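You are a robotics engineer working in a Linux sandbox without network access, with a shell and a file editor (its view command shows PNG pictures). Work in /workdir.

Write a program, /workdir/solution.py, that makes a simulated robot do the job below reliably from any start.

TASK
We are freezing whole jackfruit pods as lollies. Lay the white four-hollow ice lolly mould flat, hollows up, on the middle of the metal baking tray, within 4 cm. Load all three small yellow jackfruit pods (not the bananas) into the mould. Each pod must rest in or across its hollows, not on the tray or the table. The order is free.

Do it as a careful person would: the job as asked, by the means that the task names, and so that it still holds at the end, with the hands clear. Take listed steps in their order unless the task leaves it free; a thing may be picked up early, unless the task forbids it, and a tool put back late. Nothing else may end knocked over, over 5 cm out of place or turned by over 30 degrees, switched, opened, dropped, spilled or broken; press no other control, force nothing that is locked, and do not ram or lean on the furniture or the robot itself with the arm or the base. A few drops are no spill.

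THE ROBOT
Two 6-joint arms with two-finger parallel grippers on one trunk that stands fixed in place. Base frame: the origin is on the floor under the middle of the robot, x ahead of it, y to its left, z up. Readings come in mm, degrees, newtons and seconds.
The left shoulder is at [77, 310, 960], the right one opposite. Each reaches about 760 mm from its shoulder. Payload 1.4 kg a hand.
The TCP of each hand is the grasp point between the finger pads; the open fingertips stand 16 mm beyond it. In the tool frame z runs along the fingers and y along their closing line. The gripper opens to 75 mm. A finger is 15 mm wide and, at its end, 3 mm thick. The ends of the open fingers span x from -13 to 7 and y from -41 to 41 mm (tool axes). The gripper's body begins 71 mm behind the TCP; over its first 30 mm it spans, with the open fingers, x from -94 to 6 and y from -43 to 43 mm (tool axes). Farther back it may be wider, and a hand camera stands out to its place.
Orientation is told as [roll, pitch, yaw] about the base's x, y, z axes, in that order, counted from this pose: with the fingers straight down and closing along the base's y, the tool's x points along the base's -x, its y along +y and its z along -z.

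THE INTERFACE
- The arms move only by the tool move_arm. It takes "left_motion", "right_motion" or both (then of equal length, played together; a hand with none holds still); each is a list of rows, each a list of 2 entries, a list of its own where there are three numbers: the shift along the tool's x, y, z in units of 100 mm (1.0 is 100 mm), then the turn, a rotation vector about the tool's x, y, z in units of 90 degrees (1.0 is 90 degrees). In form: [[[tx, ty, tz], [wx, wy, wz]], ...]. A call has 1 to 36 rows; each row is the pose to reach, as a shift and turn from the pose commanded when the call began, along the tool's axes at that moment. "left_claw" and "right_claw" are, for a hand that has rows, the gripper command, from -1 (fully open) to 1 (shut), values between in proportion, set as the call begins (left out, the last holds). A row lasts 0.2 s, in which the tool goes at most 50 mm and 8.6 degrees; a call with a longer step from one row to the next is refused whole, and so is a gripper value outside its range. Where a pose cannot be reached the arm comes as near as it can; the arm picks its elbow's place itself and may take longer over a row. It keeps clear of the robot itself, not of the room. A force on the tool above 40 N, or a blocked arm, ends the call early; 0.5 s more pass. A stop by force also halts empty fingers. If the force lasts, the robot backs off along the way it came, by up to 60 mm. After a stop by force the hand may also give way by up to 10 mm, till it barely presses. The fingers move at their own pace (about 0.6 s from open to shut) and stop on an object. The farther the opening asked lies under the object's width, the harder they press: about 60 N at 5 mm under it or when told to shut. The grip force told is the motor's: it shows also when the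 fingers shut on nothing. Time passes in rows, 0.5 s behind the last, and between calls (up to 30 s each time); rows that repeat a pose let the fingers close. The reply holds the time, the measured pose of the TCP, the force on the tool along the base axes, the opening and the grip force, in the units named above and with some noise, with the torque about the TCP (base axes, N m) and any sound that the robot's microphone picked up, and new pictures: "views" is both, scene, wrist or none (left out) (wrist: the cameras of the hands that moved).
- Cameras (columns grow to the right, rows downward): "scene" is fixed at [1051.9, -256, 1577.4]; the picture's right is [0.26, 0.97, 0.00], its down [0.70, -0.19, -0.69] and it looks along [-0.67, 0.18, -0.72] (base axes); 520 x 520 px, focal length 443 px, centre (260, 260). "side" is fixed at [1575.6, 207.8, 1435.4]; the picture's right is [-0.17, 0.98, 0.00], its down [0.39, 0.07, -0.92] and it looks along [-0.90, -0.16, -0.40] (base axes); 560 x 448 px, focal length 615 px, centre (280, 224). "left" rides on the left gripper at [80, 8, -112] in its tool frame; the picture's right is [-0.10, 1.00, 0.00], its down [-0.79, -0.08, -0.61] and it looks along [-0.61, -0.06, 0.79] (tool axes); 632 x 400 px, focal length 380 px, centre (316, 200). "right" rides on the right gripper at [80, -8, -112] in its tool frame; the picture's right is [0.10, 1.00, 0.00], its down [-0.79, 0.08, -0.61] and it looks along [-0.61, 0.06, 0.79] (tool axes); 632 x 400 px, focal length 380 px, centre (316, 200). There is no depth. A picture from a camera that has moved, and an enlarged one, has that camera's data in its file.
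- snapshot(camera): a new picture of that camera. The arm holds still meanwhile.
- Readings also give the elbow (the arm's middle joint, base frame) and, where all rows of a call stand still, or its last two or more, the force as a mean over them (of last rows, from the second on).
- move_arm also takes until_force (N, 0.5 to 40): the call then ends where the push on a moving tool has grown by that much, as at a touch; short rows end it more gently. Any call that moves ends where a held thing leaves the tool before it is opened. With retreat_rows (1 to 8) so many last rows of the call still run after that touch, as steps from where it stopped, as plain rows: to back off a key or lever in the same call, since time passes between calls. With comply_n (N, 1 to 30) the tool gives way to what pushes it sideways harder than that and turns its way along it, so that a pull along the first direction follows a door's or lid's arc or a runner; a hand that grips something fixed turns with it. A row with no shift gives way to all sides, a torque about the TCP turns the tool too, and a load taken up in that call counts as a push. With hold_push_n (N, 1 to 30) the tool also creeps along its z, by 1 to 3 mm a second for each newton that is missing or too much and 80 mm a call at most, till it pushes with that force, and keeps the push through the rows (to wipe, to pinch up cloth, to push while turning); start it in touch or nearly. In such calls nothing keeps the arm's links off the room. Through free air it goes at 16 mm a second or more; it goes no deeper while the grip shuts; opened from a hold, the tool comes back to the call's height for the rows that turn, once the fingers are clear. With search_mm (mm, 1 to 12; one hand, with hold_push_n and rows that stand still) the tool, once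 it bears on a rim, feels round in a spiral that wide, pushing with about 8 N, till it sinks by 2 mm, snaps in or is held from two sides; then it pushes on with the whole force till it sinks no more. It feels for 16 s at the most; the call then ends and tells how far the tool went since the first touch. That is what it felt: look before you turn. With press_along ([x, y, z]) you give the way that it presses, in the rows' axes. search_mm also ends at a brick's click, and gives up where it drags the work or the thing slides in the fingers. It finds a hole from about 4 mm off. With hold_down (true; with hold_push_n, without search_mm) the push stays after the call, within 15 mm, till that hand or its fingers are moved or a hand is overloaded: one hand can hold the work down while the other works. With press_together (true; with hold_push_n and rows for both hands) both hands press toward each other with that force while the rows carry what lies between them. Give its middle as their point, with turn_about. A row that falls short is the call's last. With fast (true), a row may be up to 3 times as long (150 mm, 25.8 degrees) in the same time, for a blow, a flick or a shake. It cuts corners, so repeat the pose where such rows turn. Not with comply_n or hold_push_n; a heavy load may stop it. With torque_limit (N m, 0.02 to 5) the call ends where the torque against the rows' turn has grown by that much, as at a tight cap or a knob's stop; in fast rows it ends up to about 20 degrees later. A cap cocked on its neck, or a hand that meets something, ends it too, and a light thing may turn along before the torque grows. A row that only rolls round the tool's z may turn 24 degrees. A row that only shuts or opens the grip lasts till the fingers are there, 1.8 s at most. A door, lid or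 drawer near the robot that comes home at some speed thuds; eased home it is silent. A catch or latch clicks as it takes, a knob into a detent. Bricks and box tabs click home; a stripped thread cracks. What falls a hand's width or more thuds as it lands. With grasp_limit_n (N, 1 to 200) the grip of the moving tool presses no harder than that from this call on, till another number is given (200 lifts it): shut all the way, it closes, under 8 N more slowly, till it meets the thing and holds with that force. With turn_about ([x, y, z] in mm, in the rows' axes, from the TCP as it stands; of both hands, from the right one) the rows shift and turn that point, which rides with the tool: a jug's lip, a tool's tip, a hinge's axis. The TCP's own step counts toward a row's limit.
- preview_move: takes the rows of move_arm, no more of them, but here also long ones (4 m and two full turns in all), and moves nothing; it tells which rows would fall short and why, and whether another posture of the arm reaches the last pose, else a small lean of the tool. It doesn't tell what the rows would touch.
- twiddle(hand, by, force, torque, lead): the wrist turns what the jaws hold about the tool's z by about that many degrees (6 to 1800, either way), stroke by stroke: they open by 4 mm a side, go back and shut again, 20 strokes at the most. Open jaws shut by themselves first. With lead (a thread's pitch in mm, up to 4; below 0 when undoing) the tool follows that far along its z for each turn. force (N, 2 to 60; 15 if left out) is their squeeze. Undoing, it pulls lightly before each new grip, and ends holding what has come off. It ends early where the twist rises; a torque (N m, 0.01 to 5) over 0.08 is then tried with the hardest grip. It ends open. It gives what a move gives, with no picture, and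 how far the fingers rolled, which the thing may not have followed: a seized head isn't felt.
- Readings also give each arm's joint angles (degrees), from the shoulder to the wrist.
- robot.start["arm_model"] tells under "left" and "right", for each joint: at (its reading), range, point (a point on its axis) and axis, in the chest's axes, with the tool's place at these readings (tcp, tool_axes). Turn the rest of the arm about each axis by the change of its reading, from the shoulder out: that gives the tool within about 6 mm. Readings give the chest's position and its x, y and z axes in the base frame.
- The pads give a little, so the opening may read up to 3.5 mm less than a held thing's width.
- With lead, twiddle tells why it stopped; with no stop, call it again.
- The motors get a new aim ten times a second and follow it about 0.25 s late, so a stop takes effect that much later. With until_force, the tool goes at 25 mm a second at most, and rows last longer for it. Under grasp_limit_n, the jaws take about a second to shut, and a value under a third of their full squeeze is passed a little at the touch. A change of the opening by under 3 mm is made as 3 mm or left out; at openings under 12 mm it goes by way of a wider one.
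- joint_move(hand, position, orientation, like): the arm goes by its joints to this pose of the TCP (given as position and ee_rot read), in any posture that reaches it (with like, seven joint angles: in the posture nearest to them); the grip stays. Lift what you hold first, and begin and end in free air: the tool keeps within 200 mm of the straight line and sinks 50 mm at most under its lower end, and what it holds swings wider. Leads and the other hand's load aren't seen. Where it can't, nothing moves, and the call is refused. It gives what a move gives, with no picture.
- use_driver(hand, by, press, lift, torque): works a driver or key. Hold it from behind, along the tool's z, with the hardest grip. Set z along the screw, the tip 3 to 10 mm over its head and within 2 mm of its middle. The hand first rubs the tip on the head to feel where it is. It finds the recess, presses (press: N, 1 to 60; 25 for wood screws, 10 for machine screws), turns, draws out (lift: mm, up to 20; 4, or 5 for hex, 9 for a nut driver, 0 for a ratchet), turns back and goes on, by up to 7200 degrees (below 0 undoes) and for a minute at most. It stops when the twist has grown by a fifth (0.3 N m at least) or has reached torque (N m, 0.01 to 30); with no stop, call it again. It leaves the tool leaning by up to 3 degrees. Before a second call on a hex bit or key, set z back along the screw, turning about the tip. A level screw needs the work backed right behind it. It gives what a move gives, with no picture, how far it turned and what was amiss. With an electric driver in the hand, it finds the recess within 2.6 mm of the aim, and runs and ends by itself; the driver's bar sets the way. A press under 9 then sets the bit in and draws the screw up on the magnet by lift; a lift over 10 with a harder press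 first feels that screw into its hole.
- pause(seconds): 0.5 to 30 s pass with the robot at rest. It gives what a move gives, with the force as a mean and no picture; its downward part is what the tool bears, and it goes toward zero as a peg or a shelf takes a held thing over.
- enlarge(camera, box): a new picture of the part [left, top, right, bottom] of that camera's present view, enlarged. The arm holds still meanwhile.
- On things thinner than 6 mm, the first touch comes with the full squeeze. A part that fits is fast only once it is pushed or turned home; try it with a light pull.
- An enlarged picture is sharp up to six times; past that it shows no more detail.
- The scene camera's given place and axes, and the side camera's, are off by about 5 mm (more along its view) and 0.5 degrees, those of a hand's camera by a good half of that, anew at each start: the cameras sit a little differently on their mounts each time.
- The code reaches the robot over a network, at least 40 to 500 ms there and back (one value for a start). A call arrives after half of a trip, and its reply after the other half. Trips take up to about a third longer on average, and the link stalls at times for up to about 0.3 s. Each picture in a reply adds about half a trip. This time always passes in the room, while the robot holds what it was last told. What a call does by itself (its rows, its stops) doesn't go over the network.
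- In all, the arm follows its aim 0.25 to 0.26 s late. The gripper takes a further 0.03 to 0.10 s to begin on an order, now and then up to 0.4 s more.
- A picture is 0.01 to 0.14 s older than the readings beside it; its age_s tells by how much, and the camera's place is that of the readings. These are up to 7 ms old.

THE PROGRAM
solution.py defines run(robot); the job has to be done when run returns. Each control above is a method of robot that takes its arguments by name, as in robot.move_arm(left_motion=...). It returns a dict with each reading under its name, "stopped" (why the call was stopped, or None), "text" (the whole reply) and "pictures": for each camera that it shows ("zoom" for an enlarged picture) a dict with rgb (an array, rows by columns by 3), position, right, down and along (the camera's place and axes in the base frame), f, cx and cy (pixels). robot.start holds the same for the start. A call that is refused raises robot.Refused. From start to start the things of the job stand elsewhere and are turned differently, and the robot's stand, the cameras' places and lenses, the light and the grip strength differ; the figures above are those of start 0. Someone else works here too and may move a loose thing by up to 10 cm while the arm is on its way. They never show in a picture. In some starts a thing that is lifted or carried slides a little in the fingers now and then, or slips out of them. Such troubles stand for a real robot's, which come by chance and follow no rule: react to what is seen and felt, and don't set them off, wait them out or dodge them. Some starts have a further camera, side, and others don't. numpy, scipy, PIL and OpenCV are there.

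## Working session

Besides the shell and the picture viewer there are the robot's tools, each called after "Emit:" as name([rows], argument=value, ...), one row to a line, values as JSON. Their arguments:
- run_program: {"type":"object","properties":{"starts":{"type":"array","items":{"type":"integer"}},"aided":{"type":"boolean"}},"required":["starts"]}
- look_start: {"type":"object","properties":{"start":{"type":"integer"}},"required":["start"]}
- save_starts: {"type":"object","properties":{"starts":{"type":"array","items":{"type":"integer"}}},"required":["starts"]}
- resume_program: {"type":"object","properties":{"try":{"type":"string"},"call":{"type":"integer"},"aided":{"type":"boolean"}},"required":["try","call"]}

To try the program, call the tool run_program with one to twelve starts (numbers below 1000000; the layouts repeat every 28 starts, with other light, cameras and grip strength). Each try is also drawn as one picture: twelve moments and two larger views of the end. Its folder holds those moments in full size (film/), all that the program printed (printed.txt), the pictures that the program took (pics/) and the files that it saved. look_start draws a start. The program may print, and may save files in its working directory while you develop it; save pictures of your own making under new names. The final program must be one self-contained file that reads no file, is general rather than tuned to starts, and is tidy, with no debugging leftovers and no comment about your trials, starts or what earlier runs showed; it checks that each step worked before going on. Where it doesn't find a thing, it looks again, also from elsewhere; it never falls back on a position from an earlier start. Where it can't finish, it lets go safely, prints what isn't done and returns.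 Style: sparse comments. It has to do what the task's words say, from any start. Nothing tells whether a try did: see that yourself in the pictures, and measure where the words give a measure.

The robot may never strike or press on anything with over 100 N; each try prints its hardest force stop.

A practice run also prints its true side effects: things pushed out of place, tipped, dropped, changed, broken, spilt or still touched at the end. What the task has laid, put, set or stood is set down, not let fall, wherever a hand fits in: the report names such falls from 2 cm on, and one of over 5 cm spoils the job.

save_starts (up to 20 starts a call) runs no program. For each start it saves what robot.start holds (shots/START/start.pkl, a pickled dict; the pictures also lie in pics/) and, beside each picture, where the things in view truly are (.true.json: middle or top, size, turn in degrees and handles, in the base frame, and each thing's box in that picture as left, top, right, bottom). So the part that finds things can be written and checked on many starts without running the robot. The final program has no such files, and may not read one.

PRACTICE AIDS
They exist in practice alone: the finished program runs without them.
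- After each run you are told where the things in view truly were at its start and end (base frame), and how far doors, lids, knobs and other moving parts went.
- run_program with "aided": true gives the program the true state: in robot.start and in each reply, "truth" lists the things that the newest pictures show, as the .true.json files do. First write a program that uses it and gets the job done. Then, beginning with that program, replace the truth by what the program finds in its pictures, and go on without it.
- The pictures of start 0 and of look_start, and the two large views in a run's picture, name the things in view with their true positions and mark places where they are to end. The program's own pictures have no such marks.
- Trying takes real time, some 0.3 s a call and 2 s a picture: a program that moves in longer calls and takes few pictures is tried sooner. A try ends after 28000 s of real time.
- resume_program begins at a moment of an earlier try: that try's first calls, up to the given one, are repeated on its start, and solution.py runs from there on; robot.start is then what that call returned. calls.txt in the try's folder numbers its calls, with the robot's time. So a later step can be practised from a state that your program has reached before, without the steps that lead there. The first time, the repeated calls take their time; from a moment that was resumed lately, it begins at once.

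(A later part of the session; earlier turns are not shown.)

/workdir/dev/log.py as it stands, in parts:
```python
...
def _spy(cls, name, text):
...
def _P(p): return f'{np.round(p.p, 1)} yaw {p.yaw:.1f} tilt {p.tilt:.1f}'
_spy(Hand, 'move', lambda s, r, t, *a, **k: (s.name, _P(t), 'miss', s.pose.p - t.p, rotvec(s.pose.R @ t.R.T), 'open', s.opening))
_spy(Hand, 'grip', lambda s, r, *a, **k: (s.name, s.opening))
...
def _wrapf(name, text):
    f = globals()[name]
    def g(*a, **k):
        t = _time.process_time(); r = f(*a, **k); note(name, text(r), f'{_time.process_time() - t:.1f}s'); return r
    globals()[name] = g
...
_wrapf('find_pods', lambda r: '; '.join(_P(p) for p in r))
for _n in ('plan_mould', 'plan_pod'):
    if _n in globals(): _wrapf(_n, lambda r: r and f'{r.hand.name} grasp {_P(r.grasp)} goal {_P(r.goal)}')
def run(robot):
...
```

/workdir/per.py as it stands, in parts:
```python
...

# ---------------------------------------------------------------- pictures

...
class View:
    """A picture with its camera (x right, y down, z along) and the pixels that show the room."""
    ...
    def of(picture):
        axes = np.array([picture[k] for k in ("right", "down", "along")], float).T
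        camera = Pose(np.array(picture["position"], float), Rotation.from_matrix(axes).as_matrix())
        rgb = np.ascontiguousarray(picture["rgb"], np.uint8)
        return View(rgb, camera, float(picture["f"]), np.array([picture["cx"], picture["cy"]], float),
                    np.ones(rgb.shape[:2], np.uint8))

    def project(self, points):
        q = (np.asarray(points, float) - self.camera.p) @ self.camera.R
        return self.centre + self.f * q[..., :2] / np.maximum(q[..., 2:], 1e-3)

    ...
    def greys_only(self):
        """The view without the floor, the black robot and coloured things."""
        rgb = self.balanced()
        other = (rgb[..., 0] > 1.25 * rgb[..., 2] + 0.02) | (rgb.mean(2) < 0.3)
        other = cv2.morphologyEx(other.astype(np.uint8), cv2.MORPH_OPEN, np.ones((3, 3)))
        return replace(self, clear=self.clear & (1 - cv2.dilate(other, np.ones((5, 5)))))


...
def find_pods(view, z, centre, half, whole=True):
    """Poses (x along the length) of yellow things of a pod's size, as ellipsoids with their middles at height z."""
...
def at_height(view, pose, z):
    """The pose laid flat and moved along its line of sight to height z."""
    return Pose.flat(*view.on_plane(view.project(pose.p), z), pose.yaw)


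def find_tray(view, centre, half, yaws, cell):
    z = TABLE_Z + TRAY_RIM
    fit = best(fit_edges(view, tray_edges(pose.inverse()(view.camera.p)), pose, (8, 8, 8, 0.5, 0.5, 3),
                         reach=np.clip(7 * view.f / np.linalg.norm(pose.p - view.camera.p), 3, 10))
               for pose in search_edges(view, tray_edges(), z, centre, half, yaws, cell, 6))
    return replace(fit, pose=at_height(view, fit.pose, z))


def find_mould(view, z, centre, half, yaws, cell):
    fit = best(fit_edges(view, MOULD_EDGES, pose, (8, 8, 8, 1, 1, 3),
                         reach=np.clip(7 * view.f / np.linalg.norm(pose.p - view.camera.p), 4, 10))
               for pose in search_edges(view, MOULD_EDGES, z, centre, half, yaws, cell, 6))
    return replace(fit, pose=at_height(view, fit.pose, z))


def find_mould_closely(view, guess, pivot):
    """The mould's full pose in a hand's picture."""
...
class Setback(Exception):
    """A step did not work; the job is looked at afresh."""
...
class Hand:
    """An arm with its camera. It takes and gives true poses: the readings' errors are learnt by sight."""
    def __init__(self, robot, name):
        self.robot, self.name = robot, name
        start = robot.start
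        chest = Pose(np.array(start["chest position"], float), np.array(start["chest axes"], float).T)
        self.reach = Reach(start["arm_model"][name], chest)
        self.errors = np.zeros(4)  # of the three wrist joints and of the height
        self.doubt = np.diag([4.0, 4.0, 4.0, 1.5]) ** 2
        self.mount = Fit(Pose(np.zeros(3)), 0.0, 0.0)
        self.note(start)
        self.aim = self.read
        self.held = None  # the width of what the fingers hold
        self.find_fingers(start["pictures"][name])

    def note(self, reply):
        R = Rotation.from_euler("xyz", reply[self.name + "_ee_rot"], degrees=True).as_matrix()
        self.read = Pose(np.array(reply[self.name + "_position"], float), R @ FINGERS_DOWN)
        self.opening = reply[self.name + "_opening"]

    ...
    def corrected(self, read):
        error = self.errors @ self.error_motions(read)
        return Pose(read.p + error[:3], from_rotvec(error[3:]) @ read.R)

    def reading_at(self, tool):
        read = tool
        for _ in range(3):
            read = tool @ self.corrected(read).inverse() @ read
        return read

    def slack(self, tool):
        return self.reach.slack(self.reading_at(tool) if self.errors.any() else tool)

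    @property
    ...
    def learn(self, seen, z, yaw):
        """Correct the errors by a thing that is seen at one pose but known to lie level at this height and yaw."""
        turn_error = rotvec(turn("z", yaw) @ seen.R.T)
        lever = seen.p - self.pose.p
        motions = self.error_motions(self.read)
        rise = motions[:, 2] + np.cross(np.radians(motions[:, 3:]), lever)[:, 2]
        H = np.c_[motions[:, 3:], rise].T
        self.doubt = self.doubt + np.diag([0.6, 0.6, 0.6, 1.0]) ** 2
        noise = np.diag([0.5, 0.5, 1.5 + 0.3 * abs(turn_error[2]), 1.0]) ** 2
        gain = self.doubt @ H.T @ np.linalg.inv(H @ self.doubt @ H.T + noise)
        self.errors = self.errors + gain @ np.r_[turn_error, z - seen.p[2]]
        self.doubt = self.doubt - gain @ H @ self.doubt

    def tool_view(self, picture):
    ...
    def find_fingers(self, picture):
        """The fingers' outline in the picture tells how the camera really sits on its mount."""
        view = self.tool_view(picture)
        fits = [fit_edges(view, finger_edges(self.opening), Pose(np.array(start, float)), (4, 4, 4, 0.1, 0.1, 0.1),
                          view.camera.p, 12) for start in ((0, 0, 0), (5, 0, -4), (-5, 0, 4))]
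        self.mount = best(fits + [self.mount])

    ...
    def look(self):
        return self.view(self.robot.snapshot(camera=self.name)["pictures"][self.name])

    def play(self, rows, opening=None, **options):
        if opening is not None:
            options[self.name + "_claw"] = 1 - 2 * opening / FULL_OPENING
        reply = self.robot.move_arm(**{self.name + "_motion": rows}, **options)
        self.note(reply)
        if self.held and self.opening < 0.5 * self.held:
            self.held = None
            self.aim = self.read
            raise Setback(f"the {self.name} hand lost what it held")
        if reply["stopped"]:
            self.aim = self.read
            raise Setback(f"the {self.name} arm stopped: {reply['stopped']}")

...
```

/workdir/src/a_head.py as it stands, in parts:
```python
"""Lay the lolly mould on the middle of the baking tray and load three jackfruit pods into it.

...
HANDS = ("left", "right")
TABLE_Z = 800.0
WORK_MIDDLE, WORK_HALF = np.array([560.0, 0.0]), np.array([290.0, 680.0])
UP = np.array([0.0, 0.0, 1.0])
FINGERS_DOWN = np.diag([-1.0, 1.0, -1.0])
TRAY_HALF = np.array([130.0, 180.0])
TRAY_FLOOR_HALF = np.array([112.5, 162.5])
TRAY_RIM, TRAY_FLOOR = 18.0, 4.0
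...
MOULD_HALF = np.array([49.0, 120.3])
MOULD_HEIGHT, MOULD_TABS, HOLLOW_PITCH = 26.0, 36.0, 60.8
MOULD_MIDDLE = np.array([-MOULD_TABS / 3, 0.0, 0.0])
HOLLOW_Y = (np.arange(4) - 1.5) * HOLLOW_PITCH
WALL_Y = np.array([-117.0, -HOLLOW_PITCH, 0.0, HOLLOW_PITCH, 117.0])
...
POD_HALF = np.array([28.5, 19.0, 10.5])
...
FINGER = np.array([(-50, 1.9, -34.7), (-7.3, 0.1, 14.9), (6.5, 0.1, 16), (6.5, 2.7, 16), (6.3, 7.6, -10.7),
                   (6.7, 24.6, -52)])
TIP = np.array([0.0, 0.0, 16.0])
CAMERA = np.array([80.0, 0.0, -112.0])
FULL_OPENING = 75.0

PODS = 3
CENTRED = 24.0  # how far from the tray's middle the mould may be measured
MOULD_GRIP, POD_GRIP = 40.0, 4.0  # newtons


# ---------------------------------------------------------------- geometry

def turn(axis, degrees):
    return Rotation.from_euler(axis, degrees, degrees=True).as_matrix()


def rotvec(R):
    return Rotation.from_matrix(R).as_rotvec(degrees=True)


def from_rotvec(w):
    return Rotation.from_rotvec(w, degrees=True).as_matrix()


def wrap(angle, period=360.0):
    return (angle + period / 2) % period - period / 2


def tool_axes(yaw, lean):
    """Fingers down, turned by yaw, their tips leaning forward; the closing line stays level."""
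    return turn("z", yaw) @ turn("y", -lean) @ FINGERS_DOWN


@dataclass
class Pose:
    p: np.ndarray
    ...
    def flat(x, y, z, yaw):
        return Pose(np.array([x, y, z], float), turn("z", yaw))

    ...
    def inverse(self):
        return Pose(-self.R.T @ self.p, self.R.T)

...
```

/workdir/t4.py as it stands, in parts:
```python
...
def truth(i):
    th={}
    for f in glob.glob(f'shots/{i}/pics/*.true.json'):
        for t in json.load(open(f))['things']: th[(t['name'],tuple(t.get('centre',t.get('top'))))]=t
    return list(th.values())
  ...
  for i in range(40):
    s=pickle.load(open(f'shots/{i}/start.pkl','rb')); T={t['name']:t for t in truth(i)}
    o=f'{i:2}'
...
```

View /workdir/v/a.png

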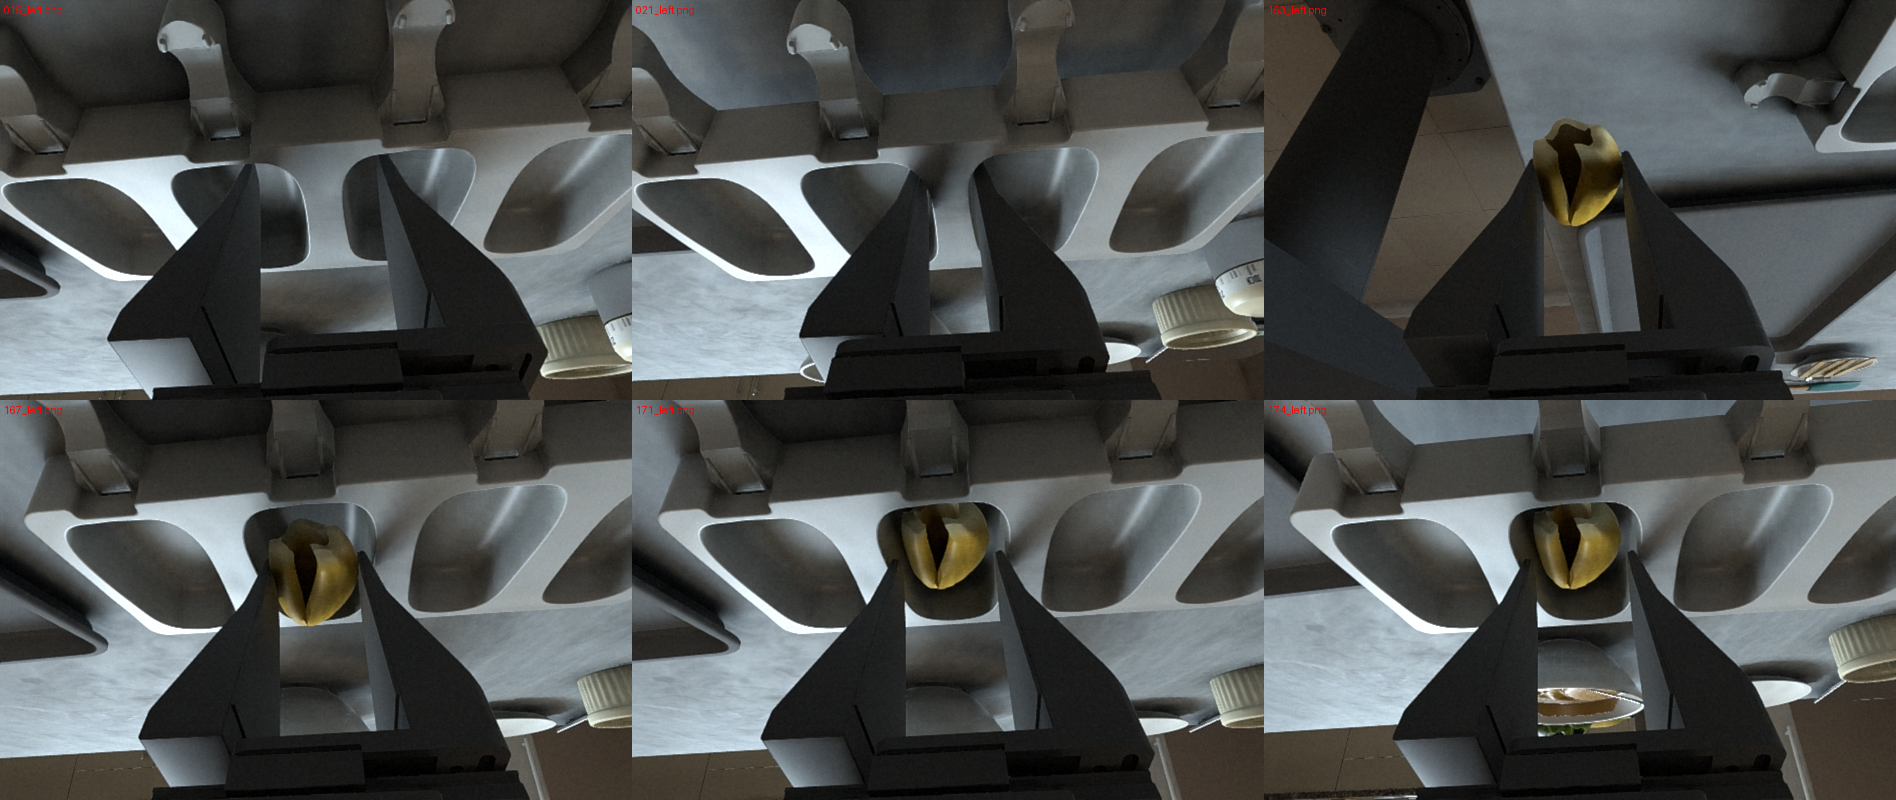

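```bash
cd /workdir; python3 - <<'E'
s=open('src/d_arm.py').read()
a=s.index("    def play(self, rows")
s=s[:a]+'''    def steer(self, command, pace=40.0, opening=None, **options):
        """Lead the commanded pose along a straight line, pace mm a row."""
        step = self.command.inverse() @ command
        w = rotvec(step.R)
        n = int(np.clip(np.ceil(max(np.linalg.norm(step.p) / pace, np.linalg.norm(w) / 8)), 1, 36))
        options[self.name + "_motion"] = [[(step.p * k / n / 100).tolist(), (w * k / n / 90).tolist()]
                                          for k in [*range(1, n + 1)] + [n] * (opening is not None and n == 1)]
        if opening is not None:
            options[self.name + "_claw"] = 1 - 2 * min(opening, FULL_OPENING) / FULL_OPENING
        reply = self.robot.move_arm(**options)
        self.note(reply)
        self.command = self.read if reply["stopped"] or "out of reach" in reply["text"] else command
        if self.held and self.opening < 0.5 * self.held:
            self.held = None
            raise Setback(f"the {self.name} hand lost what it held")
        if reply["stopped"]:
            raise Setback(f"the {self.name} arm stopped: {reply['stopped']}")

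    def go(self, target, aside=15.0, above=30.0, pace=40.0, opening=None):
        """Move to within aside mm of the target and at most above mm over it; tell whether the hand got there.

        The soft joints trail their command, so it is set above the target and then corrected by the readings.
        """
        goal = self.reading_at(target)
        way = goal.p - self.read.p
        if opening is not None or np.linalg.norm(way) > 15 or np.linalg.norm(rotvec(goal.R @ self.read.R.T)) > 6:
            self.steer(goal.shifted(UP * self.lag * (way[2] > -10 or above > 10)), pace, opening)
        for _ in range(4):
            miss, w = goal.p - self.read.p, goal.R @ self.read.R.T
            along, across, rise = miss @ turn("z", target.yaw)
            if abs(along) < 2 * aside and abs(across) < aside and -above < rise < 3:
                break
            miss[2] = rise if rise > 0 else 0.8 * rise if above < 10 or -rise > above else 0
            command = Pose(self.command.p + miss, w @ self.command.R)
            if abs(command.p - goal.p).max() > 30 or command.p[2] < goal.p[2] - 20:
                break
            self.steer(command)
        if way[2] > 15:
            self.lag = np.clip(self.command.p[2] - self.read.p[2], 6, 25)
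        miss = goal.p - self.read.p
        return np.hypot(*miss[:2]) < 2 * aside + 4 and -above - 3 < miss[2] < 8

    def must_go(self, target, *limits, **options):
        if not self.go(target, *limits, **options):
            raise Setback(f"the {self.name} hand did not get to its place")

    def hover(self, target, opening=None):
        self.must_go(target, 4, 15, opening=opening)

    def lower(self, target):
        self.must_go(target, 2, 2.5, pace=12)

    def carry(self, target):
        """A move in stages, so that the height and the grip are checked on the way."""
        start = self.pose
        stages = int(np.linalg.norm(target.p - start.p) / 130) + 1
        w = rotvec(target.R @ start.R.T)
        for share in np.arange(1, stages + 1) / stages:
            place = np.r_[(start.p + share * (target.p - start.p))[:2], target.p[2]]
            self.must_go(Pose(place, from_rotvec(share * w) @ start.R), 8, 30, pace=30)

    def grip(self, force, least, most):
        self.steer(self.command, opening=0, grasp_limit_n=force)
        if not least < self.opening < most:
            raise Setback(f"the {self.name} hand's grip missed")
        self.held = self.opening

    def open(self, opening):
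        self.held = None
        self.steer(self.command, opening=opening)

    def rise(self, z, opening=None):
        if self.pose.p[2] < z - 5:
            self.go(Pose(np.r_[self.pose.p[:2], z], self.pose.R), 6, pace=20, opening=opening)

    def park(self):
        place = Pose(PARKED * [1, np.sign(self.reach.base[1]), 1], FINGERS_DOWN)
        if np.linalg.norm(self.pose.p - place.p) > 50:
            self.rise(CLEAR_Z)
            self.go(place, 30, opening=FULL_OPENING)
'''
s=s.replace('''        self.aim = self.read
        self.held = None  # the width''','''        self.command = self.read
        self.lag = 11.0  # how far the tool stays under its command when it rises
        self.held = None  # the width''')
s=s.replace('''        for _ in range(3):
            read = tool @ self.corrected(read).inverse() @ read
        return read

    def slack(self, tool):
        return self.reach.slack(self.reading_at(tool) if self.errors.any() else tool)
''','''        for _ in range(2 * self.errors.any()):
            read = tool @ self.corrected(read).inverse() @ read
        return read

    def reaches(self, tool, margin=20.0):
        """Whether the tool can get to this pose and be lifted from it."""
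        read = self.reading_at(tool)
        return min(self.reach.slack(read), self.reach.slack(read.shifted(35 * UP))) > margin
''')
s=s.replace('''        gain = self.doubt @ H.T @ np.linalg.inv(H @ self.doubt @ H.T + noise)
        self.errors = self.errors + gain @ np.r_[turn_error, z - seen.p[2]]
        self.doubt = self.doubt - gain @ H @ self.doubt
''','''        weight, surprise = np.linalg.inv(H @ self.doubt @ H.T + noise), np.r_[turn_error, z - seen.p[2]]
        if surprise @ weight @ surprise < 20:
            gain = self.doubt @ H.T @ weight
            self.errors = self.errors + gain @ surprise
            self.doubt = self.doubt - gain @ H @ self.doubt
''')
s=s.replace('''        self.doubt = np.diag([4.0, 4.0, 4.0, 1.5]) ** 2''','''        self.doubt = np.diag([4.0, 4.0, 4.0, 2.0]) ** 2''')
open('src/d_arm.py','w').write(s)

s=open('src/a_head.py').read()
s=s.replace('''PODS = 3
''','''PARKED = np.array([270.0, 450.0, 980.0])
CLEAR_Z = TABLE_Z + 85
LEANS = range(0, 47, 3)

PODS = 3
''')
s=s.replace('''@dataclass
class Pose:''','''@dataclass(eq=False)
class Pose:''')
open('src/a_head.py','w').write(s)
E
cat > src/e_plan.py <<'E'


# ---------------------------------------------------------------- planning

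MOULD_BOX = Pose(np.array([-MOULD_TABS / 2, 0.0, 0.0])), MOULD_HALF + [MOULD_TABS / 2, 0]


def grid(half, n):
    return np.array([(a * half[0], b * half[1], 0) for a, b in product(np.linspace(-1, 1, n), repeat=2)])


def footprint(mould):
    return (mould @ MOULD_BOX[0])(grid(MOULD_BOX[1], 9))


def inside(pose, half, points):
    return (abs(pose.inverse()(points)[..., :2]) < half).all(-1)


@dataclass
class Table:
    """What lies where: the tray at its rim, the mould at its top, pods at their middles."""
    tray: Pose
    mould: Pose
    loose: list
    loaded: list  # places in the mould's frame

    def shifted(self, by):
        return Table(self.tray.shifted(by), self.mould.shifted(by), [pod.shifted(by) for pod in self.loose], self.loaded)

    def without(self, pod):
        return replace(self, loose=[other for other in self.loose if other is not pod])

    def ground(self, points, margin=0.0):
        on_tray = TRAY_RIM * inside(self.tray, TRAY_HALF + margin, points)
        return TABLE_Z + np.where(inside(self.tray, TRAY_FLOOR_HALF - margin, points), TRAY_FLOOR, on_tray)

    def height(self, points, margin, with_mould=True):
        boxes = [(pod, POD_HALF[:2], pod.p[2] + POD_HALF[2]) for pod in self.loose]
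        if with_mould:
            boxes.append((self.mould @ MOULD_BOX[0], MOULD_BOX[1], self.mould.p[2]))
            boxes += [(self.mould @ Pose(place), POD_HALF[0], self.mould.p[2] + 2 * POD_HALF[2])
                      for place in self.loaded if abs(place[1] - HOLLOW_Y).min() > 15]
        z = self.ground(points, margin)
        for pose, half, top in boxes:
            z = np.maximum(z, top * inside(pose, half + margin, points))
        return z

    def room(self, tool, opening, with_mould=True):
        """Whether the fingers and the camera stay off everything."""
        finger = np.array([(x, y + opening / 2, z) for z, front, thick in ((16, -7, 3), (4, -17, 5), (-10, -29, 8))
                           for x in (front, 6.5) for y in (0, thick)])
        points = tool(np.r_[finger, finger * [1, -1, 1]])
        camera = tool(CAMERA) + grid((20, 20), 3) - 22 * UP
        return all((p[:, 2] > self.height(p, 3, with_mould)).all() for p in (points, camera))

    def level_under_mould(self):
        """The height of what the mould lies on, unless that is uneven."""
        ground = self.ground(footprint(self.mould))
        return ground[0] if np.ptp(ground) == 0 else None

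    def off_middle(self):
        return np.hypot(*(self.mould(MOULD_MIDDLE) - self.tray.p)[:2])

    def mould_laid(self):
        return self.off_middle() < CENTRED and self.level_under_mould() is not None

    def empty_hollows(self):
        return [y for y in HOLLOW_Y if all(abs(place[1] - y) > 42 for place in self.loaded)]


@dataclass
class Plan:
    cost: float
    hand: Hand
    thing: Pose
    grasp: Pose
    opening: float
    release: Pose
    hollow: bool = False  # the release is over a hollow of the mould


def cheapest(plans):
    return min(filter(None, plans), key=lambda plan: plan.cost, default=None)


def tips_at(point, yaw, lean):
    """The tool's pose with the fingertips over this point and their lowest corner at its height."""
    R = tool_axes(yaw, lean)
    return Pose(point - R @ TIP + UP * FINGER[2, 0] * np.sin(np.radians(lean)), R)


def mould_goals(table):
    """Free places for the mould on the tray's floor with their costs, the best first."""
    heading = table.mould.yaw - wrap(table.mould.yaw - table.tray.yaw, 180)
    goals = []
    for dx, dy, twist in product(range(-32, 33, 8), range(-32, 33, 8), (0, -6, 6)):
        goal = Pose.flat(*table.tray([dx, dy, 0])[:2], TABLE_Z + TRAY_FLOOR + MOULD_HEIGHT, heading + twist)
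        goal = goal @ Pose(-MOULD_MIDDLE)
        if table.height(footprint(goal), 7, with_mould=False).max() == TABLE_Z + TRAY_FLOOR:
            off = np.hypot(dx, dy)
            goals.append((1.5 * off + 40 * (off > 12) + 2 * abs(twist), goal))
    return sorted(goals, key=lambda goal: goal[0])


def plan_mould(table, hand):
    """Pinch a wall of the mould and lay it on the tray's middle, or as near to that as the hand reaches."""
    blocked = [y for y in HOLLOW_Y if y not in table.empty_hollows()]
    goals = [(cost, goal) for cost, goal in mould_goals(table) if table.level_under_mould() != TABLE_Z + TRAY_FLOOR
             or replace(table, mould=goal).off_middle() < table.off_middle() - 10]
    plan = None
    for wall, yaw, lean in product(WALL_Y, (0, 180), LEANS):
        grip = tips_at(np.array([-15.0, wall, -16.0]), yaw, lean)
        grasp, effort = table.mould @ grip, max(lean, 12) + wall ** 2 / 450 + 0.1 * abs(lean - 12)
        if any(abs(wall - y) < 40 for y in blocked) or not (hand.reaches(grasp) and table.room(grasp, 48, False)):
            continue
        for cost, goal in goals:
            if plan and cost + effort >= plan.cost:
                break
            if hand.reaches(goal @ grip) and table.room(goal @ grip, 30, False):
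                plan = Plan(cost + effort, hand, table.mould, grasp, 48, goal @ grip)
    return plan


def plan_pod(table, hand, pod, spot=None):
    """Take a pod by its sides, or else by its ends, and put it into an empty hollow or on the given spot."""
    rest = table.without(pod)
    tips = pod.p + UP * (POD_TIPS - POD_HALF[2])
    picks, places = [], []
    for twist, flip, lean in product((0, -20, 20, 90), (0, 180), LEANS):
        grasp = tips_at(tips, pod.yaw + twist + flip, lean)
        openings = (FULL_OPENING, 68) if twist == 90 else (62, 54, 48) if twist == 0 else (62, 54)
        opening = hand.reaches(grasp) and next((o for o in openings if rest.room(grasp, o)), None)
        if opening:
            picks.append((0.5 * lean + abs(twist) + 2 * (openings[0] - opening), twist == 90, lean, grasp, opening))
    if spot:
        goals = [spot.shifted(UP * (POD_TIPS - POD_HALF[2]))]
    else:
        goals = [table.mould @ Pose(np.array([-3.0, y, -2.0])) for y in table.empty_hollows()]
    for goal, twist, lean in product(goals, (0, 90, 180, 270), LEANS):
        release = tips_at(goal.p, goal.yaw + twist, lean)
        if picks and hand.reaches(release) and rest.room(release, 72 if twist % 180 else 48, with_mould=bool(spot)):
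            places.append((lean, twist % 180 == 90, lean, release))
    plans = [Plan(a[0] + b[0] + 0.4 * abs(a[2] - b[2]) + 0.05 * abs(wrap(a[3].yaw - b[3].yaw)), hand, pod, a[3], a[4],
                  b[3], not spot) for a, b in product(picks, places) if a[1] == b[1] and abs(a[2] - b[2]) <= 18]
    for plan in sorted(plans, key=lambda plan: plan.cost):
        halfway = from_rotvec(rotvec(plan.release.R @ plan.grasp.R.T) / 2) @ plan.grasp.R
        if hand.reaches(Pose((plan.grasp.p + plan.release.p) / 2, halfway), 0):
            return plan
    return None


def plan_handover(table, hand, other, pod):
    """Put a pod where the other hand can load it from. Between the pod and the tray there is surely table."""
    rest, plans = table.without(pod), []
    for share, twist in product(np.arange(0, 1, 0.15), (0, -30, 30)):
        x, y, _ = pod.p + share * (table.tray.p - pod.p)
        spot = Pose.flat(x, y, 0, np.degrees(np.arctan2(y - other.reach.base[1], x - other.reach.base[0])) + twist)
        under = rest.height(spot(grid(POD_HALF, 5)), 12)
        if np.ptp(under) == 0 and under[0] <= TABLE_Z + TRAY_FLOOR:
            spot.p[2] = under[0] + POD_HALF[2]
            second = plan_pod(replace(rest, loose=rest.loose + [spot]), other, spot)
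            first = second and plan_pod(table, hand, pod, spot)
            plans.append(first and replace(first, cost=first.cost + 2 * second.cost))
    return cheapest(plans)


def viewpoint(hand, point, yaw, least_lean):
    """A pose within reach from which the hand's camera has the point in clear view."""
    radial = np.degrees(np.arctan2(*(point - hand.reach.base)[1::-1]))
    for heading, distance in ((yaw, 220), (radial, 220), (radial, 320)):
        for lean in range(least_lean, 43, 6):
            R = tool_axes(heading, lean)
            place = point - R @ (CAMERA + distance * np.array([-0.485, 0, 0.875]))
            tool = Pose(np.r_[place[:2], max(place[2], CLEAR_Z)], R)
            if hand.reaches(tool, 8):
                return tool
    raise Setback(f"the {hand.name} hand cannot get a look")
E
cat > src/f_job.py <<'E'


# ---------------------------------------------------------------- the job

def sort_pods(view, pods, tray, mould):
    """Split the pods of a view into the loose ones and the places of those in the mould."""
    loose, loaded = [], []
    for pod in pods:
        place = mould.inverse()(at_height(view, pod, mould.p[2] - 6).p)
        if abs(place[0]) < 38 and abs(place[1]) < 110:
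            loaded.append(place)
        else:
            on_tray = inside(tray, TRAY_HALF, pod.p)
            loose.append(at_height(view, pod, TABLE_Z + TRAY_FLOOR * on_tray + POD_HALF[2]))
    return loose, loaded


class Job:
    def __init__(self, robot):
        self.robot = robot
        self.hands = [Hand(robot, name) for name in HANDS]
        self.fixed = {name: View.of(picture) for name, picture in robot.start["pictures"].items() if name not in HANDS}
        self.fixed = dict(sorted(self.fixed.items()))
        self.failed = []

    # ---- looking

    def enlarged(self, camera, points):
        view = self.fixed[camera]
        size = np.array(view.rgb.shape[1::-1])
        pixels = view.project(points)
        low = np.clip(pixels.min(0), 0, size - 60)
        box = np.r_[low, np.clip(pixels.max(0), low + 60, size)].astype(int).tolist()
        return View.of(self.robot.enlarge(camera=camera, box=box)["pictures"]["zoom"])

    def views(self):
        """The fixed cameras' views and then, while more are asked for, the hands' from high over the table."""
        for camera in self.fixed:
            yield camera, View.of(self.robot.snapshot(camera=camera)["pictures"][camera])
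        for hand, y in product(self.hands, (100, 400)):
            hand.go(Pose(np.array([400.0, y * np.sign(hand.reach.base[1]), 1040.0]), tool_axes(0, 24)))
            view = hand.look()
            hand.park()
            yield hand.name, view

    def spot_tray(self, camera, view):
        fit = find_tray(view.greys_only(), WORK_MIDDLE, WORK_HALF, range(-90, 90, 2), 3.0)
        close = self.enlarged(camera, fit.pose(grid(TRAY_HALF + 80, 2))) if camera in self.fixed else view
        fit = find_tray(close, fit.pose.p, 80, fit.pose.yaw + np.arange(-8, 9, 2), 2.0)
        return fit.pose if fit.agree > 0.4 and fit.seen > 0.4 else None

    def spot_mould(self, camera, view, tray):
        """The mould, if it shows, and the closest view of it."""
        fit = find_mould(view, TABLE_Z + MOULD_HEIGHT, WORK_MIDDLE, WORK_HALF, range(0, 360, 5), 3.0)
        z = TABLE_Z + MOULD_HEIGHT + TRAY_FLOOR * bool(tray and inside(tray, TRAY_HALF, fit.pose.p))
        if camera in self.fixed:
            close = self.enlarged(camera, fit.pose(grid(MOULD_HALF + 75, 2)))
            fit = find_mould(close, z, fit.pose.p, 70, fit.pose.yaw + np.r_[-6:7:3, 174:187:3], 2.0)
        else:
            close, fit = view, find_mould_closely(view, at_height(view, fit.pose, z), view.camera.p)
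        return at_height(close, fit.pose, z) if fit.agree > 0.45 and fit.seen > 0.35 else None, close

    def survey(self):
        """Find the things with the hands out of the way, from as many sides as it takes."""
        for hand in self.hands:
            hand.park()
        tray, mould, loose, loaded, unsorted = None, None, [], [], []
        for camera, view in self.views():
            tray = tray or self.spot_tray(camera, view)
            seen, close = self.spot_mould(camera, view, tray)
            mould = mould or seen
            unsorted.append((view, close, seen))
            while tray and mould and unsorted:
                view, close, seen = unsorted.pop(0)
                z = TABLE_Z + POD_HALF[2]
                loose = loose or sort_pods(view, find_pods(view, z, WORK_MIDDLE, WORK_HALF), tray, seen or mould)[0]
                if seen:
                    pods = find_pods(close, seen.p[2] - 6, seen.p, 160)
                    loaded = max(loaded, sort_pods(close, pods, tray, seen)[1], key=len)
            if loose or len(loaded) >= PODS:
                break
        if not (tray and mould):
            raise Setback("the tray or the mould is not to be seen")
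        return Table(tray, mould, loose, loaded)

    def see_mould(self, hand, expected, within, view=None):
        fit = find_mould_closely(view or hand.look(), expected, hand.pose.p)
        if fit.agree < 0.55 or fit.seen < 0.2:
            raise Setback("the mould is not in the hand's view")
        corners = grid(MOULD_HALF / 2, 2)
        if np.linalg.norm(fit.pose(corners) - expected(corners), axis=1).max() > within:
            raise Setback("the mould is not where it was")
        return fit.pose

    def see_lying_mould(self, hand, table, within, view=None):
        """The mould as the hand sees it. Where it lies level, that also shows the hand's own errors."""
        seen = self.see_mould(hand, table.mould, within, view)
        relative, level = hand.pose.inverse() @ seen, table.level_under_mould()
        if level is not None:
            hand.learn(seen, level + MOULD_HEIGHT, table.mould.yaw)
        return hand.pose @ relative

    def sight_mould(self, hand, table, yaw):
        """The table, brought into line with what this hand sees of the mould and its load."""
        hand.go(viewpoint(hand, table.mould.p, yaw, 12))
        picture = self.robot.snapshot(camera=hand.name)["pictures"][hand.name]
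        hand.find_fingers(picture)
        mould = self.see_lying_mould(hand, table, 55, hand.view(picture))
        table = replace(table.shifted((mould.p - table.mould.p) * [1, 1, 0]), mould=mould)
        view = hand.view(picture)
        _, loaded = sort_pods(view, find_pods(view, mould.p[2] - 6, mould.p, 160, False), table.tray, mould)
        return replace(table, loaded=max(loaded, table.loaded, key=len))

    def see_pod(self, hand, expected, within):
        pods = find_pods(hand.look(), expected.p[2], expected.p, 120, False)
        pod = min(pods, key=lambda pod: np.linalg.norm(pod.p - expected.p), default=None)
        if pod is None or np.linalg.norm(pod.p - expected.p) > within:
            raise Setback("the pod is not where it was")
        return pod

    def see_tray_under(self, table, mould):
        """The tray, measured by a fixed camera against the mould that is held over it."""
        for camera in self.fixed:
            view = self.enlarged(camera, table.tray(grid(TRAY_HALF + 110, 2)))
            tray = find_tray(view, table.tray.p, 120, table.tray.yaw + np.arange(-20, 21, 2), 2.0)
            held = find_mould(view, mould.p[2], mould.p, 46, mould.yaw + np.arange(-6, 7, 3), 2.0)
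            if tray.agree > 0.35 and held.agree > 0.4:
                return tray.pose.shifted(mould.p - held.pose.p)
        return table.tray

    # ---- handling

    def set_down(self, hand, place):
        """Lower what is held till it bears on its support, and let go."""
        hand.go(place.shifted(-1.5 * UP), 4, 2.5, pace=12)
        hand.open(hand.held + 14)
        hand.rise(CLEAR_Z)

    def lay_mould(self, table, plan):
        hand = plan.hand
        table = self.sight_mould(hand, table, plan.grasp.yaw)
        plan = plan_mould(table, hand)
        if not plan:
            raise Setback("the mould is out of reach")
        grip = table.mould.inverse() @ plan.grasp
        hand.hover(plan.grasp.shifted(32 * UP), plan.opening)
        mould = self.see_lying_mould(hand, table, 15)
        hand.hover((mould @ grip).shifted(32 * UP))
        hand.lower(mould @ grip)
        mould = self.see_mould(hand, mould, 10)
        hand.grip(MOULD_GRIP, 3, 28)
        grip, self.origin = mould.inverse() @ hand.pose, hand.pose

        z = TABLE_Z + TRAY_RIM + MOULD_HEIGHT + 15
        hand.must_go(hand.pose.shifted((z - mould.p[2]) * UP), 8, pace=15)
        mould = self.see_mould(hand, hand.pose @ grip.inverse(), 30)
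        goal = plan.release @ plan.grasp.inverse() @ table.mould
        grip = mould.inverse() @ hand.pose
        hand.must_go(Pose.flat(*mould.p[:2], z, mould.yaw) @ grip, 8)
        for looked in (False, True):
            hand.carry(Pose.flat(*goal.p[:2], z, goal.yaw) @ grip)
            mould = self.see_mould(hand, hand.pose @ grip.inverse(), 40)
            grip = mould.inverse() @ hand.pose
            if not looked:
                table = replace(table, tray=self.see_tray_under(table, mould), mould=mould)
                goal = next((goal for _, goal in mould_goals(table) if hand.reaches(goal @ grip, 12)), None)
                if goal is None:
                    raise Setback("no place on the tray is within reach")
        self.set_down(hand, goal @ grip)

    def take_pod(self, table, plan):
        hand, pod = plan.hand, plan.thing
        hand.go(viewpoint(hand, pod.p, plan.grasp.yaw, 0))
        seen = self.see_pod(hand, pod, 60)
        table = replace(table, loose=table.without(pod).loose + [seen])
        other = self.hands[1 - self.hands.index(hand)]
        plan = plan_pod(table, hand, seen) if plan.hollow else plan_handover(table, hand, other, seen)
        if not plan:
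            raise Setback("the pod is out of reach")
        hand.hover(plan.grasp.shifted(34 * UP), plan.opening)
        pod = self.see_pod(hand, seen, 15)
        grasp = plan.grasp.shifted(pod.p - seen.p)
        hand.hover(grasp.shifted(34 * UP))
        hand.lower(grasp)
        self.see_pod(hand, pod, 18)
        hand.grip(POD_GRIP, 18, plan.opening - 3)
        self.origin = hand.pose
        return table.without(seen), plan

    def drop_in(self, hand, table, release):
        """Let the pod go at the hollow's rim. Fingers that bear on its walls are eased off before they rise."""
        for extra in (0, 5):
            hand.hover(release.shifted(24 * UP))
            mould = self.see_lying_mould(hand, table, 20)
            release, table = mould @ table.mould.inverse() @ release, replace(table, mould=mould)
            hand.hover(release.shifted(24 * UP))
            hand.go(release.shifted(extra * UP), 2, 2, pace=10)
            width = hand.held
            hand.open(width + 9)
            if hand.opening < width + 7:
                hand.open(width - 8)
                if hand.opening > width - 5:
                    hand.held = hand.opening
                    continue
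            return hand.rise(CLEAR_Z)
        raise Setback("the pod does not leave the fingers")

    def move_pod(self, table, plan):
        hand = plan.hand
        if plan.hollow:
            pod = table.loose.index(plan.thing)
            table = self.sight_mould(hand, table, plan.release.yaw)
            plan = replace(plan, thing=table.loose[pod])
        table, plan = self.take_pod(table, plan)
        way = np.linspace(hand.pose.p, plan.release.p, 40)
        z = table.height(way, 40).max() + 14 + POD_TIPS + TIP[2]
        hand.must_go(Pose(np.r_[hand.pose.p[:2], z], hand.pose.R), 8, pace=15)
        hand.carry(Pose(np.r_[plan.release.p[:2], z], plan.release.R))
        if plan.hollow:
            self.drop_in(hand, table, plan.release)
        else:
            self.set_down(hand, plan.release)

    def let_go(self, hand):
        """After a setback: put back whatever is held where it was taken from."""
        for _ in range(3):
            try:
                if hand.held:
                    hand.rise(self.origin.p[2] + 40)
                    hand.go(self.origin.shifted(40 * UP), 6, pace=25)
                    self.set_down(hand, self.origin)
                return hand.park()
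            except (Setback, self.robot.Refused) as trouble:
                print(f"While letting go: {trouble}")
        hand.open(FULL_OPENING)

    # ---- deciding

    def choose(self, plans):
        """The cheapest plan, counting against it what has failed there before."""
        return cheapest(replace(plan, cost=plan.cost + 30 * sum(
            hand is plan.hand and np.linalg.norm(place - plan.thing.p) < 25 for hand, place in self.failed))
            for plan in plans if plan)

    def next_step(self, table):
        if not table.mould_laid():
            plan = self.choose(plan_mould(table, hand) for hand in self.hands)
            if plan:
                return self.lay_mould, plan
        pods = table.loose if len(table.loaded) < PODS else []
        plan = (self.choose(plan_pod(table, hand, pod) for hand, pod in product(self.hands, pods))
                or self.choose(plan_handover(table, *hands, pod)
                               for hands, pod in product((self.hands, self.hands[::-1]), pods)))
        return self.move_pod, plan

    def work(self):
        """Survey and take one step at a time; return what is left undone."""
        undone = ["the tray and the mould were not found"]
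        for steps_left in range(MOST_STEPS, -1, -1):
            plan = None
            try:
                table = self.survey()
                undone = ["the mould does not lie on the middle of the tray"] * (not table.mould_laid())
                undone += [f"only {len(table.loaded)} of {PODS} pods are in the mould"] * (len(table.loaded) < PODS)
                step, plan = self.next_step(table)
                if not (plan and steps_left):
                    break
                step(table, plan)
            except (Setback, self.robot.Refused) as trouble:
                print(f"Starting afresh: {trouble}")
                if plan:
                    self.failed.append((plan.hand, plan.thing.p))
                for hand in self.hands:
                    self.let_go(hand)
        return undone


def run(robot):
    undone = Job(robot).work()
    print("Not done: " + "; ".join(undone) if undone else "Done: the mould lies on the tray with all three pods in it.")
E
python3 - <<'E'
s=open('/workdir/src/a_head.py').read()
s=s.replace('''MOULD_GRIP, POD_GRIP = 40.0, 4.0  # newtons
''','''MOULD_GRIP, POD_GRIP = 40.0, 4.0  # newtons
POD_TIPS = 6.0  # how far over a pod's underside the fingertips hold it
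MOST_STEPS = 20
''')
open('/workdir/src/a_head.py','w').write(s)
s=open('/workdir/dev/log.py').read()
s=s.replace("_spy(Hand, 'move', lambda s, r, t, *a, **k: (s.name, _P(t), 'miss', s.pose.p - t.p, rotvec(s.pose.R @ t.R.T), 'open', s.opening))",
"""_spy(Hand, 'go', lambda s, r, t, *a, **k: (s.name, _P(t), 'miss', s.pose.p - t.p, 'open', s.opening, 'lag', s.command.p[2] - s.read.p[2], '' if r else 'SHORT'))
_spy(Hand, 'open', lambda s, r, o: (s.name, o, s.opening))
_spy(Job, 'survey', lambda s, r: ('=====', 'off', float(r.off_middle()), 'loose', len(r.loose), 'loaded', [np.round(p[:2]).tolist() for p in r.loaded]))
for _n in ('lay_mould', 'move_pod'): _spy(Job, _n, lambda *a: ('ok',))""")
s=s.replace("for _n in ('plan_mould', 'plan_pod'):\n    if _n in globals(): _wrapf(_n, lambda r: r and f'{r.hand.name} grasp {_P(r.grasp)} goal {_P(r.goal)}')",
"_spy(Job, 'next_step', lambda s, r, t: (r[1] and f'{r[0].__name__} {r[1].hand.name} cost {r[1].cost:.0f} grasp {_P(r[1].grasp)} release {_P(r[1].release)} {r[1].hollow}',))")
open('/workdir/dev/log.py','w').write(s)
E
cat > build.sh <<'E'
#!/bin/bash
cd /workdir; cat src/a_head.py src/b_view.py src/c_find.py src/d_arm.py src/e_plan.py src/f_job.py > per.py; cat per.py dev/log.py > solution.py; python3 -c "import solution"
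E
./build.sh
cat > t15.py <<'E'
from t4 import *
class FR: pass
def P(p): return f'{np.round(p.p)} y{p.yaw:.0f} l{p.tilt:.0f}'
seen=set()
for i in range(28):
    TT=truth(i); T={t['name']:t for t in TT}; x,y=T['baking tray']['centre'][:2]
    if (x,y) in seen: continue
    seen.add((x,y)); r=FR(); r.start=pickle.load(open(f'shots/{i}/start.pkl','rb')); J=Job(r)
    tb=Table(Pose.flat(x,y,818,0),Pose.flat(x+39,y+350,826,0),[Pose.flat(*t['centre'],t['yaw']-8) for t in TT if t['name']=='jackfruit pod'],[])
    print(i,x,y)
    for k in range(8):
        t0=time.time(); step,p=J.next_step(tb)
        if not p: break
        if step==J.lay_mould:
            g=tb.mould.inverse()@p.grasp; tb=replace(tb,mould=p.release@g.inverse()); print(f'   M {p.hand.name:5} wall {g.p[1]:.0f} lean {g.tilt:.0f} off {tb.off_middle():.0f} yaw {tb.mould.yaw:.0f} cost {p.cost:.0f} {time.time()-t0:.1f}s')
        else:
            print(f'   P {p.hand.name:5} {P(p.grasp)} o{p.opening} -> {P(p.release)} {p.hollow} {time.time()-t0:.1f}s'); tb=tb.without(p.thing)
            q=p.release(TIP)
            if p.hollow: tb.loaded=tb.loaded+[tb.mould.inverse()(q)]
            else: tb.loose=tb.loose+[Pose.flat(*q[:2],810.5,p.release.yaw-8)]
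    if len(tb.loaded)<3 or not tb.mould_laid(): print('   FAIL')
E
python3 t15.py
```

```text
0 530.0 -100.0
   M left  wall 61 lean 33 off 0 yaw -0 cost 43 0.4s
   P right [ 439. -337.  822.] y-8 l0 o62 -> [ 536. -191.  845.] y-0 l12 True 0.2s
   P right [ 459. -430.  822.] y-8 l0 o62 -> [ 535. -130.  845.] y-0 l15 True 0.1s
   P right [417. 152. 822.] y82 l33 o62 -> [533. -70. 845.] y-0 l21 True 0.1s
1 530.0 50.0
   M left  wall 0 lean 21 off 0 yaw -0 cost 22 0.2s
   P left  [418. 311. 822.] y82 l0 o62 -> [535. 141. 845.] y-0 l15 True 0.2s
   P right [ 437. -187.  822.] y-8 l6 o62 -> [532. -41. 845.] y-0 l24 True 0.1s
   P right [ 455. -279.  824.] y-8 l15 o62 -> [530.  20. 845.] y-0 l33 True 0.0s
2 580.0 -50.0
   M left  wall 61 lean 36 off 0 yaw -0 cost 47 0.4s
   P right [ 487. -287.  822.] y-8 l9 o62 -> [ 582. -141.  845.] y-0 l27 True 0.2s
   P right [ 506. -380.  824.] y-8 l12 o62 -> [581. -80. 845.] y-0 l30 True 0.1s
   P left  [467. 206. 823.] y82 l18 o62 -> [580.  41. 845.] y-0 l36 True 0.1s
3 480.0 50.0
   M left  wall 0 lean 12 off 0 yaw -0 cost 12 0.2s
   P left  [368. 311. 822.] y82 l0 o62 -> [488. 141. 844.] y-0 l3 True 0.2s
   P right [ 389. -187.  822.] y-8 l0 o62 -> [485. -41. 845.] y-0 l15 True 0.1s
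   P right [ 407. -280.  823.] y-8 l6 o62 -> [482.  20. 845.] y-0 l24 True 0.0s
4 580.0 -100.0
   M left  wall 61 lean 45 off 0 yaw -0 cost 57 0.4s
   P right [ 487. -337.  822.] y-8 l6 o62 -> [ 582. -191.  845.] y-0 l24 True 0.2s
   P right [ 507. -430.  823.] y-8 l9 o62 -> [ 582. -130.  845.] y-0 l27 True 0.1s
   P right [467. 150. 822.] y82 l42 o62 -> [580. -70. 845.] y-0 l33 True 0.1s
5 530.0 -50.0
   M left  wall 61 lean 27 off 0 yaw -0 cost 37 0.4s
   P right [ 439. -287.  822.] y-8 l0 o62 -> [ 535. -141.  845.] y-0 l15 True 0.2s
   P right [ 458. -380.  823.] y-8 l3 o62 -> [533. -80. 845.] y-0 l21 True 0.1s
   P left  [418. 209. 822.] y82 l6 o62 -> [532.  41. 845.] y-0 l24 True 0.1s
6 630.0 -150.0
   M left  wall 117 lean 45 off 29 yaw -0 cost 162 0.3s
   M right wall 0 lean 33 off 0 yaw -0 cost 35 0.1s
   P right [ 536. -387.  823.] y-8 l12 o62 -> [ 631. -241.  845.] y-0 l30 True 0.2s
   P right [ 554. -479.  824.] y-8 l18 o62 -> [ 630. -180.  845.] y-0 l33 True 0.1s
   P right [516. 100. 821.] y82 l45 o62 -> [ 629. -120.  845.] y-0 l39 True 0.0s
7 480.0 -100.0
   M left  wall 61 lean 24 off 0 yaw -0 cost 33 0.4s
   P right [ 389. -337.  822.] y-8 l0 o62 -> [ 489. -191.  844.] y-0 l0 True 0.3s
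   P right [ 409. -430.  822.] y-8 l0 o62 -> [ 487. -130.  845.] y-0 l6 True 0.1s
   P right [367. 155. 823.] y82 l24 o62 -> [486. -70. 845.] y-0 l12 True 0.1s
9 530.0 0.0
   M left  wall 61 lean 18 off 0 yaw -0 cost 27 0.2s
   P right [ 439. -237.  822.] y-8 l0 o62 -> [534. -91. 845.] y-0 l18 True 0.2s
   P left  [418. 261. 822.] y82 l0 o62 -> [534.  91. 845.] y-0 l18 True 0.1s
   P right [ 457. -330.  823.] y-8 l9 o62 -> [532. -30. 845.] y-0 l27 True 0.0s
17 530.0 -150.0
   M left  wall 61 lean 45 off 0 yaw -0 cost 57 0.5s
   P right [ 439. -387.  822.] y-8 l0 o62 -> [ 536. -241.  845.] y-0 l9 True 0.2s
   P right [ 459. -480.  822.] y-8 l0 o62 -> [ 536. -180.  845.] y-0 l12 True 0.1s
   P right [417. 105. 823.] y82 l24 o62 -> [ 534. -120.  845.] y-0 l18 True 0.1s
19 630.0 0.0
   M left  wall 61 lean 39 off 0 yaw -0 cost 50 0.2s
   P right [ 533. -236.  823.] y-8 l21 o62 -> [629. -91. 845.] y-0 l39 True 0.2s
   P left  [517. 255. 823.] y82 l21 o62 -> [629.  91. 845.] y-0 l39 True 0.1s
   FAIL
20 480.0 -50.0
   M left  wall 61 lean 15 off 0 yaw -0 cost 24 0.3s
   P right [ 389. -287.  822.] y-8 l0 o62 -> [ 488. -141.  844.] y-0 l3 True 0.3s
   P right [ 409. -380.  822.] y-8 l0 o62 -> [486. -80. 845.] y-0 l9 True 0.1s
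   P left  [368. 211. 822.] y82 l0 o62 -> [485.  41. 845.] y-0 l15 True 0.1s
22 580.0 -150.0
   M left  wall 117 lean 42 off 0 yaw -0 cost 75 0.5s
   P right [ 488. -387.  822.] y-8 l3 o62 -> [ 583. -241.  845.] y-0 l21 True 0.2s
   P right [ 507. -480.  823.] y-8 l9 o62 -> [ 582. -180.  845.] y-0 l24 True 0.1s
   P right [467. 102. 822.] y82 l33 o62 -> [ 582. -120.  845.] y-0 l27 True 0.1s
26 480.0 0.0
   M left  wall 0 lean 18 off 0 yaw -0 cost 19 0.3s
   P right [ 389. -237.  822.] y-8 l0 o62 -> [486. -91. 845.] y-0 l9 True 0.3s
   P left  [368. 261. 822.] y82 l0 o62 -> [486.  91. 845.] y-0 l9 True 0.1s
   P right [ 409. -330.  822.] y-8 l0 o62 -> [485. -30. 845.] y-0 l15 True 0.0s
```

```bash
cd /workdir; python3 - <<'E'
s=open('src/e_plan.py').read()
s=s.replace('''        goals = [spot.shifted(UP * (POD_TIPS - POD_HALF[2]))]
    else:
        goals = [table.mould @ Pose(np.array([-3.0, y, -2.0])) for y in table.empty_hollows()]
    for goal, twist, lean in product(goals, (0, 90, 180, 270), LEANS):
''','''        goals = [(0, spot.shifted(UP * (POD_TIPS - POD_HALF[2])))]
    else:
        goals = [(abs(skew), table.mould @ Pose.flat(-9 if skew else -3, y, -2, skew))
                 for y, skew in product(table.empty_hollows(), (0, -12, 12))]
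    for (cost, goal), twist, lean in product(goals, (0, 90, 180, 270), LEANS):
''')
s=s.replace("places.append((lean, twist % 180 == 90, lean, release))","places.append((cost + lean, twist % 180 == 90, lean, release))")
open('src/e_plan.py','w').write(s)
s=open('src/a_head.py').read()
s=s.replace("LEANS = range(0, 47, 3)","LEANS = range(0, 52, 3)")
open('src/a_head.py','w').write(s)
E
./build.sh; python3 t15.py | grep -A5 -E "^(6|19|4) "
cat > show.py <<'E'
import sys,glob
for d in sorted(glob.glob('runs/'+sys.argv[1]+'*')):
    print('#####',d); print(open(d+'/printed.txt').read().strip()[-600:])
    for l in open(d+'/notes.txt'):
        if '[snapshot]' in l or '[enlarge]' in l: continue
        if len(sys.argv)>2 and not any(k in l for k in sys.argv[2].split('|')): continue
        print(' '.join(l.replace('find_mould_closely','CLOSE').replace(' tilt 0.0','').split())[:230])
E
```

```text
4 580.0 -100.0
   M left  wall 61 lean 45 off 0 yaw -0 cost 57 0.4s
   P right [ 487. -337.  822.] y-8 l6 o62 -> [ 582. -191.  845.] y-0 l24 True 0.5s
   P right [ 507. -430.  823.] y-8 l9 o62 -> [ 582. -130.  845.] y-0 l27 True 0.3s
   P right [467. 150. 822.] y82 l42 o62 -> [580. -70. 845.] y-0 l33 True 0.1s
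5 530.0 -50.0
--
6 630.0 -150.0
   M left  wall 117 lean 51 off 8 yaw -0 cost 97 0.4s
   P right [ 536. -387.  823.] y-8 l12 o62 -> [ 623. -241.  845.] y-0 l30 True 0.5s
   P right [ 554. -479.  824.] y-8 l18 o62 -> [ 622. -180.  845.] y-0 l33 True 0.2s
   P right [516. 100. 821.] y82 l45 o62 -> [ 622. -120.  845.] y-0 l36 True 0.1s
7 480.0 -100.0
--
19 630.0 0.0
   M left  wall 61 lean 39 off 0 yaw -0 cost 50 0.3s
   P right [ 533. -236.  823.] y-8 l21 o62 -> [629. -91. 845.] y-0 l39 True 0.4s
   P left  [517. 255. 823.] y82 l21 o62 -> [629.  91. 845.] y-0 l39 True 0.2s
   P right [ 551. -329.  824.] y-8 l30 o62 -> [627. -30. 844.] y-0 l48 True 0.1s
20 480.0 -50.0
```

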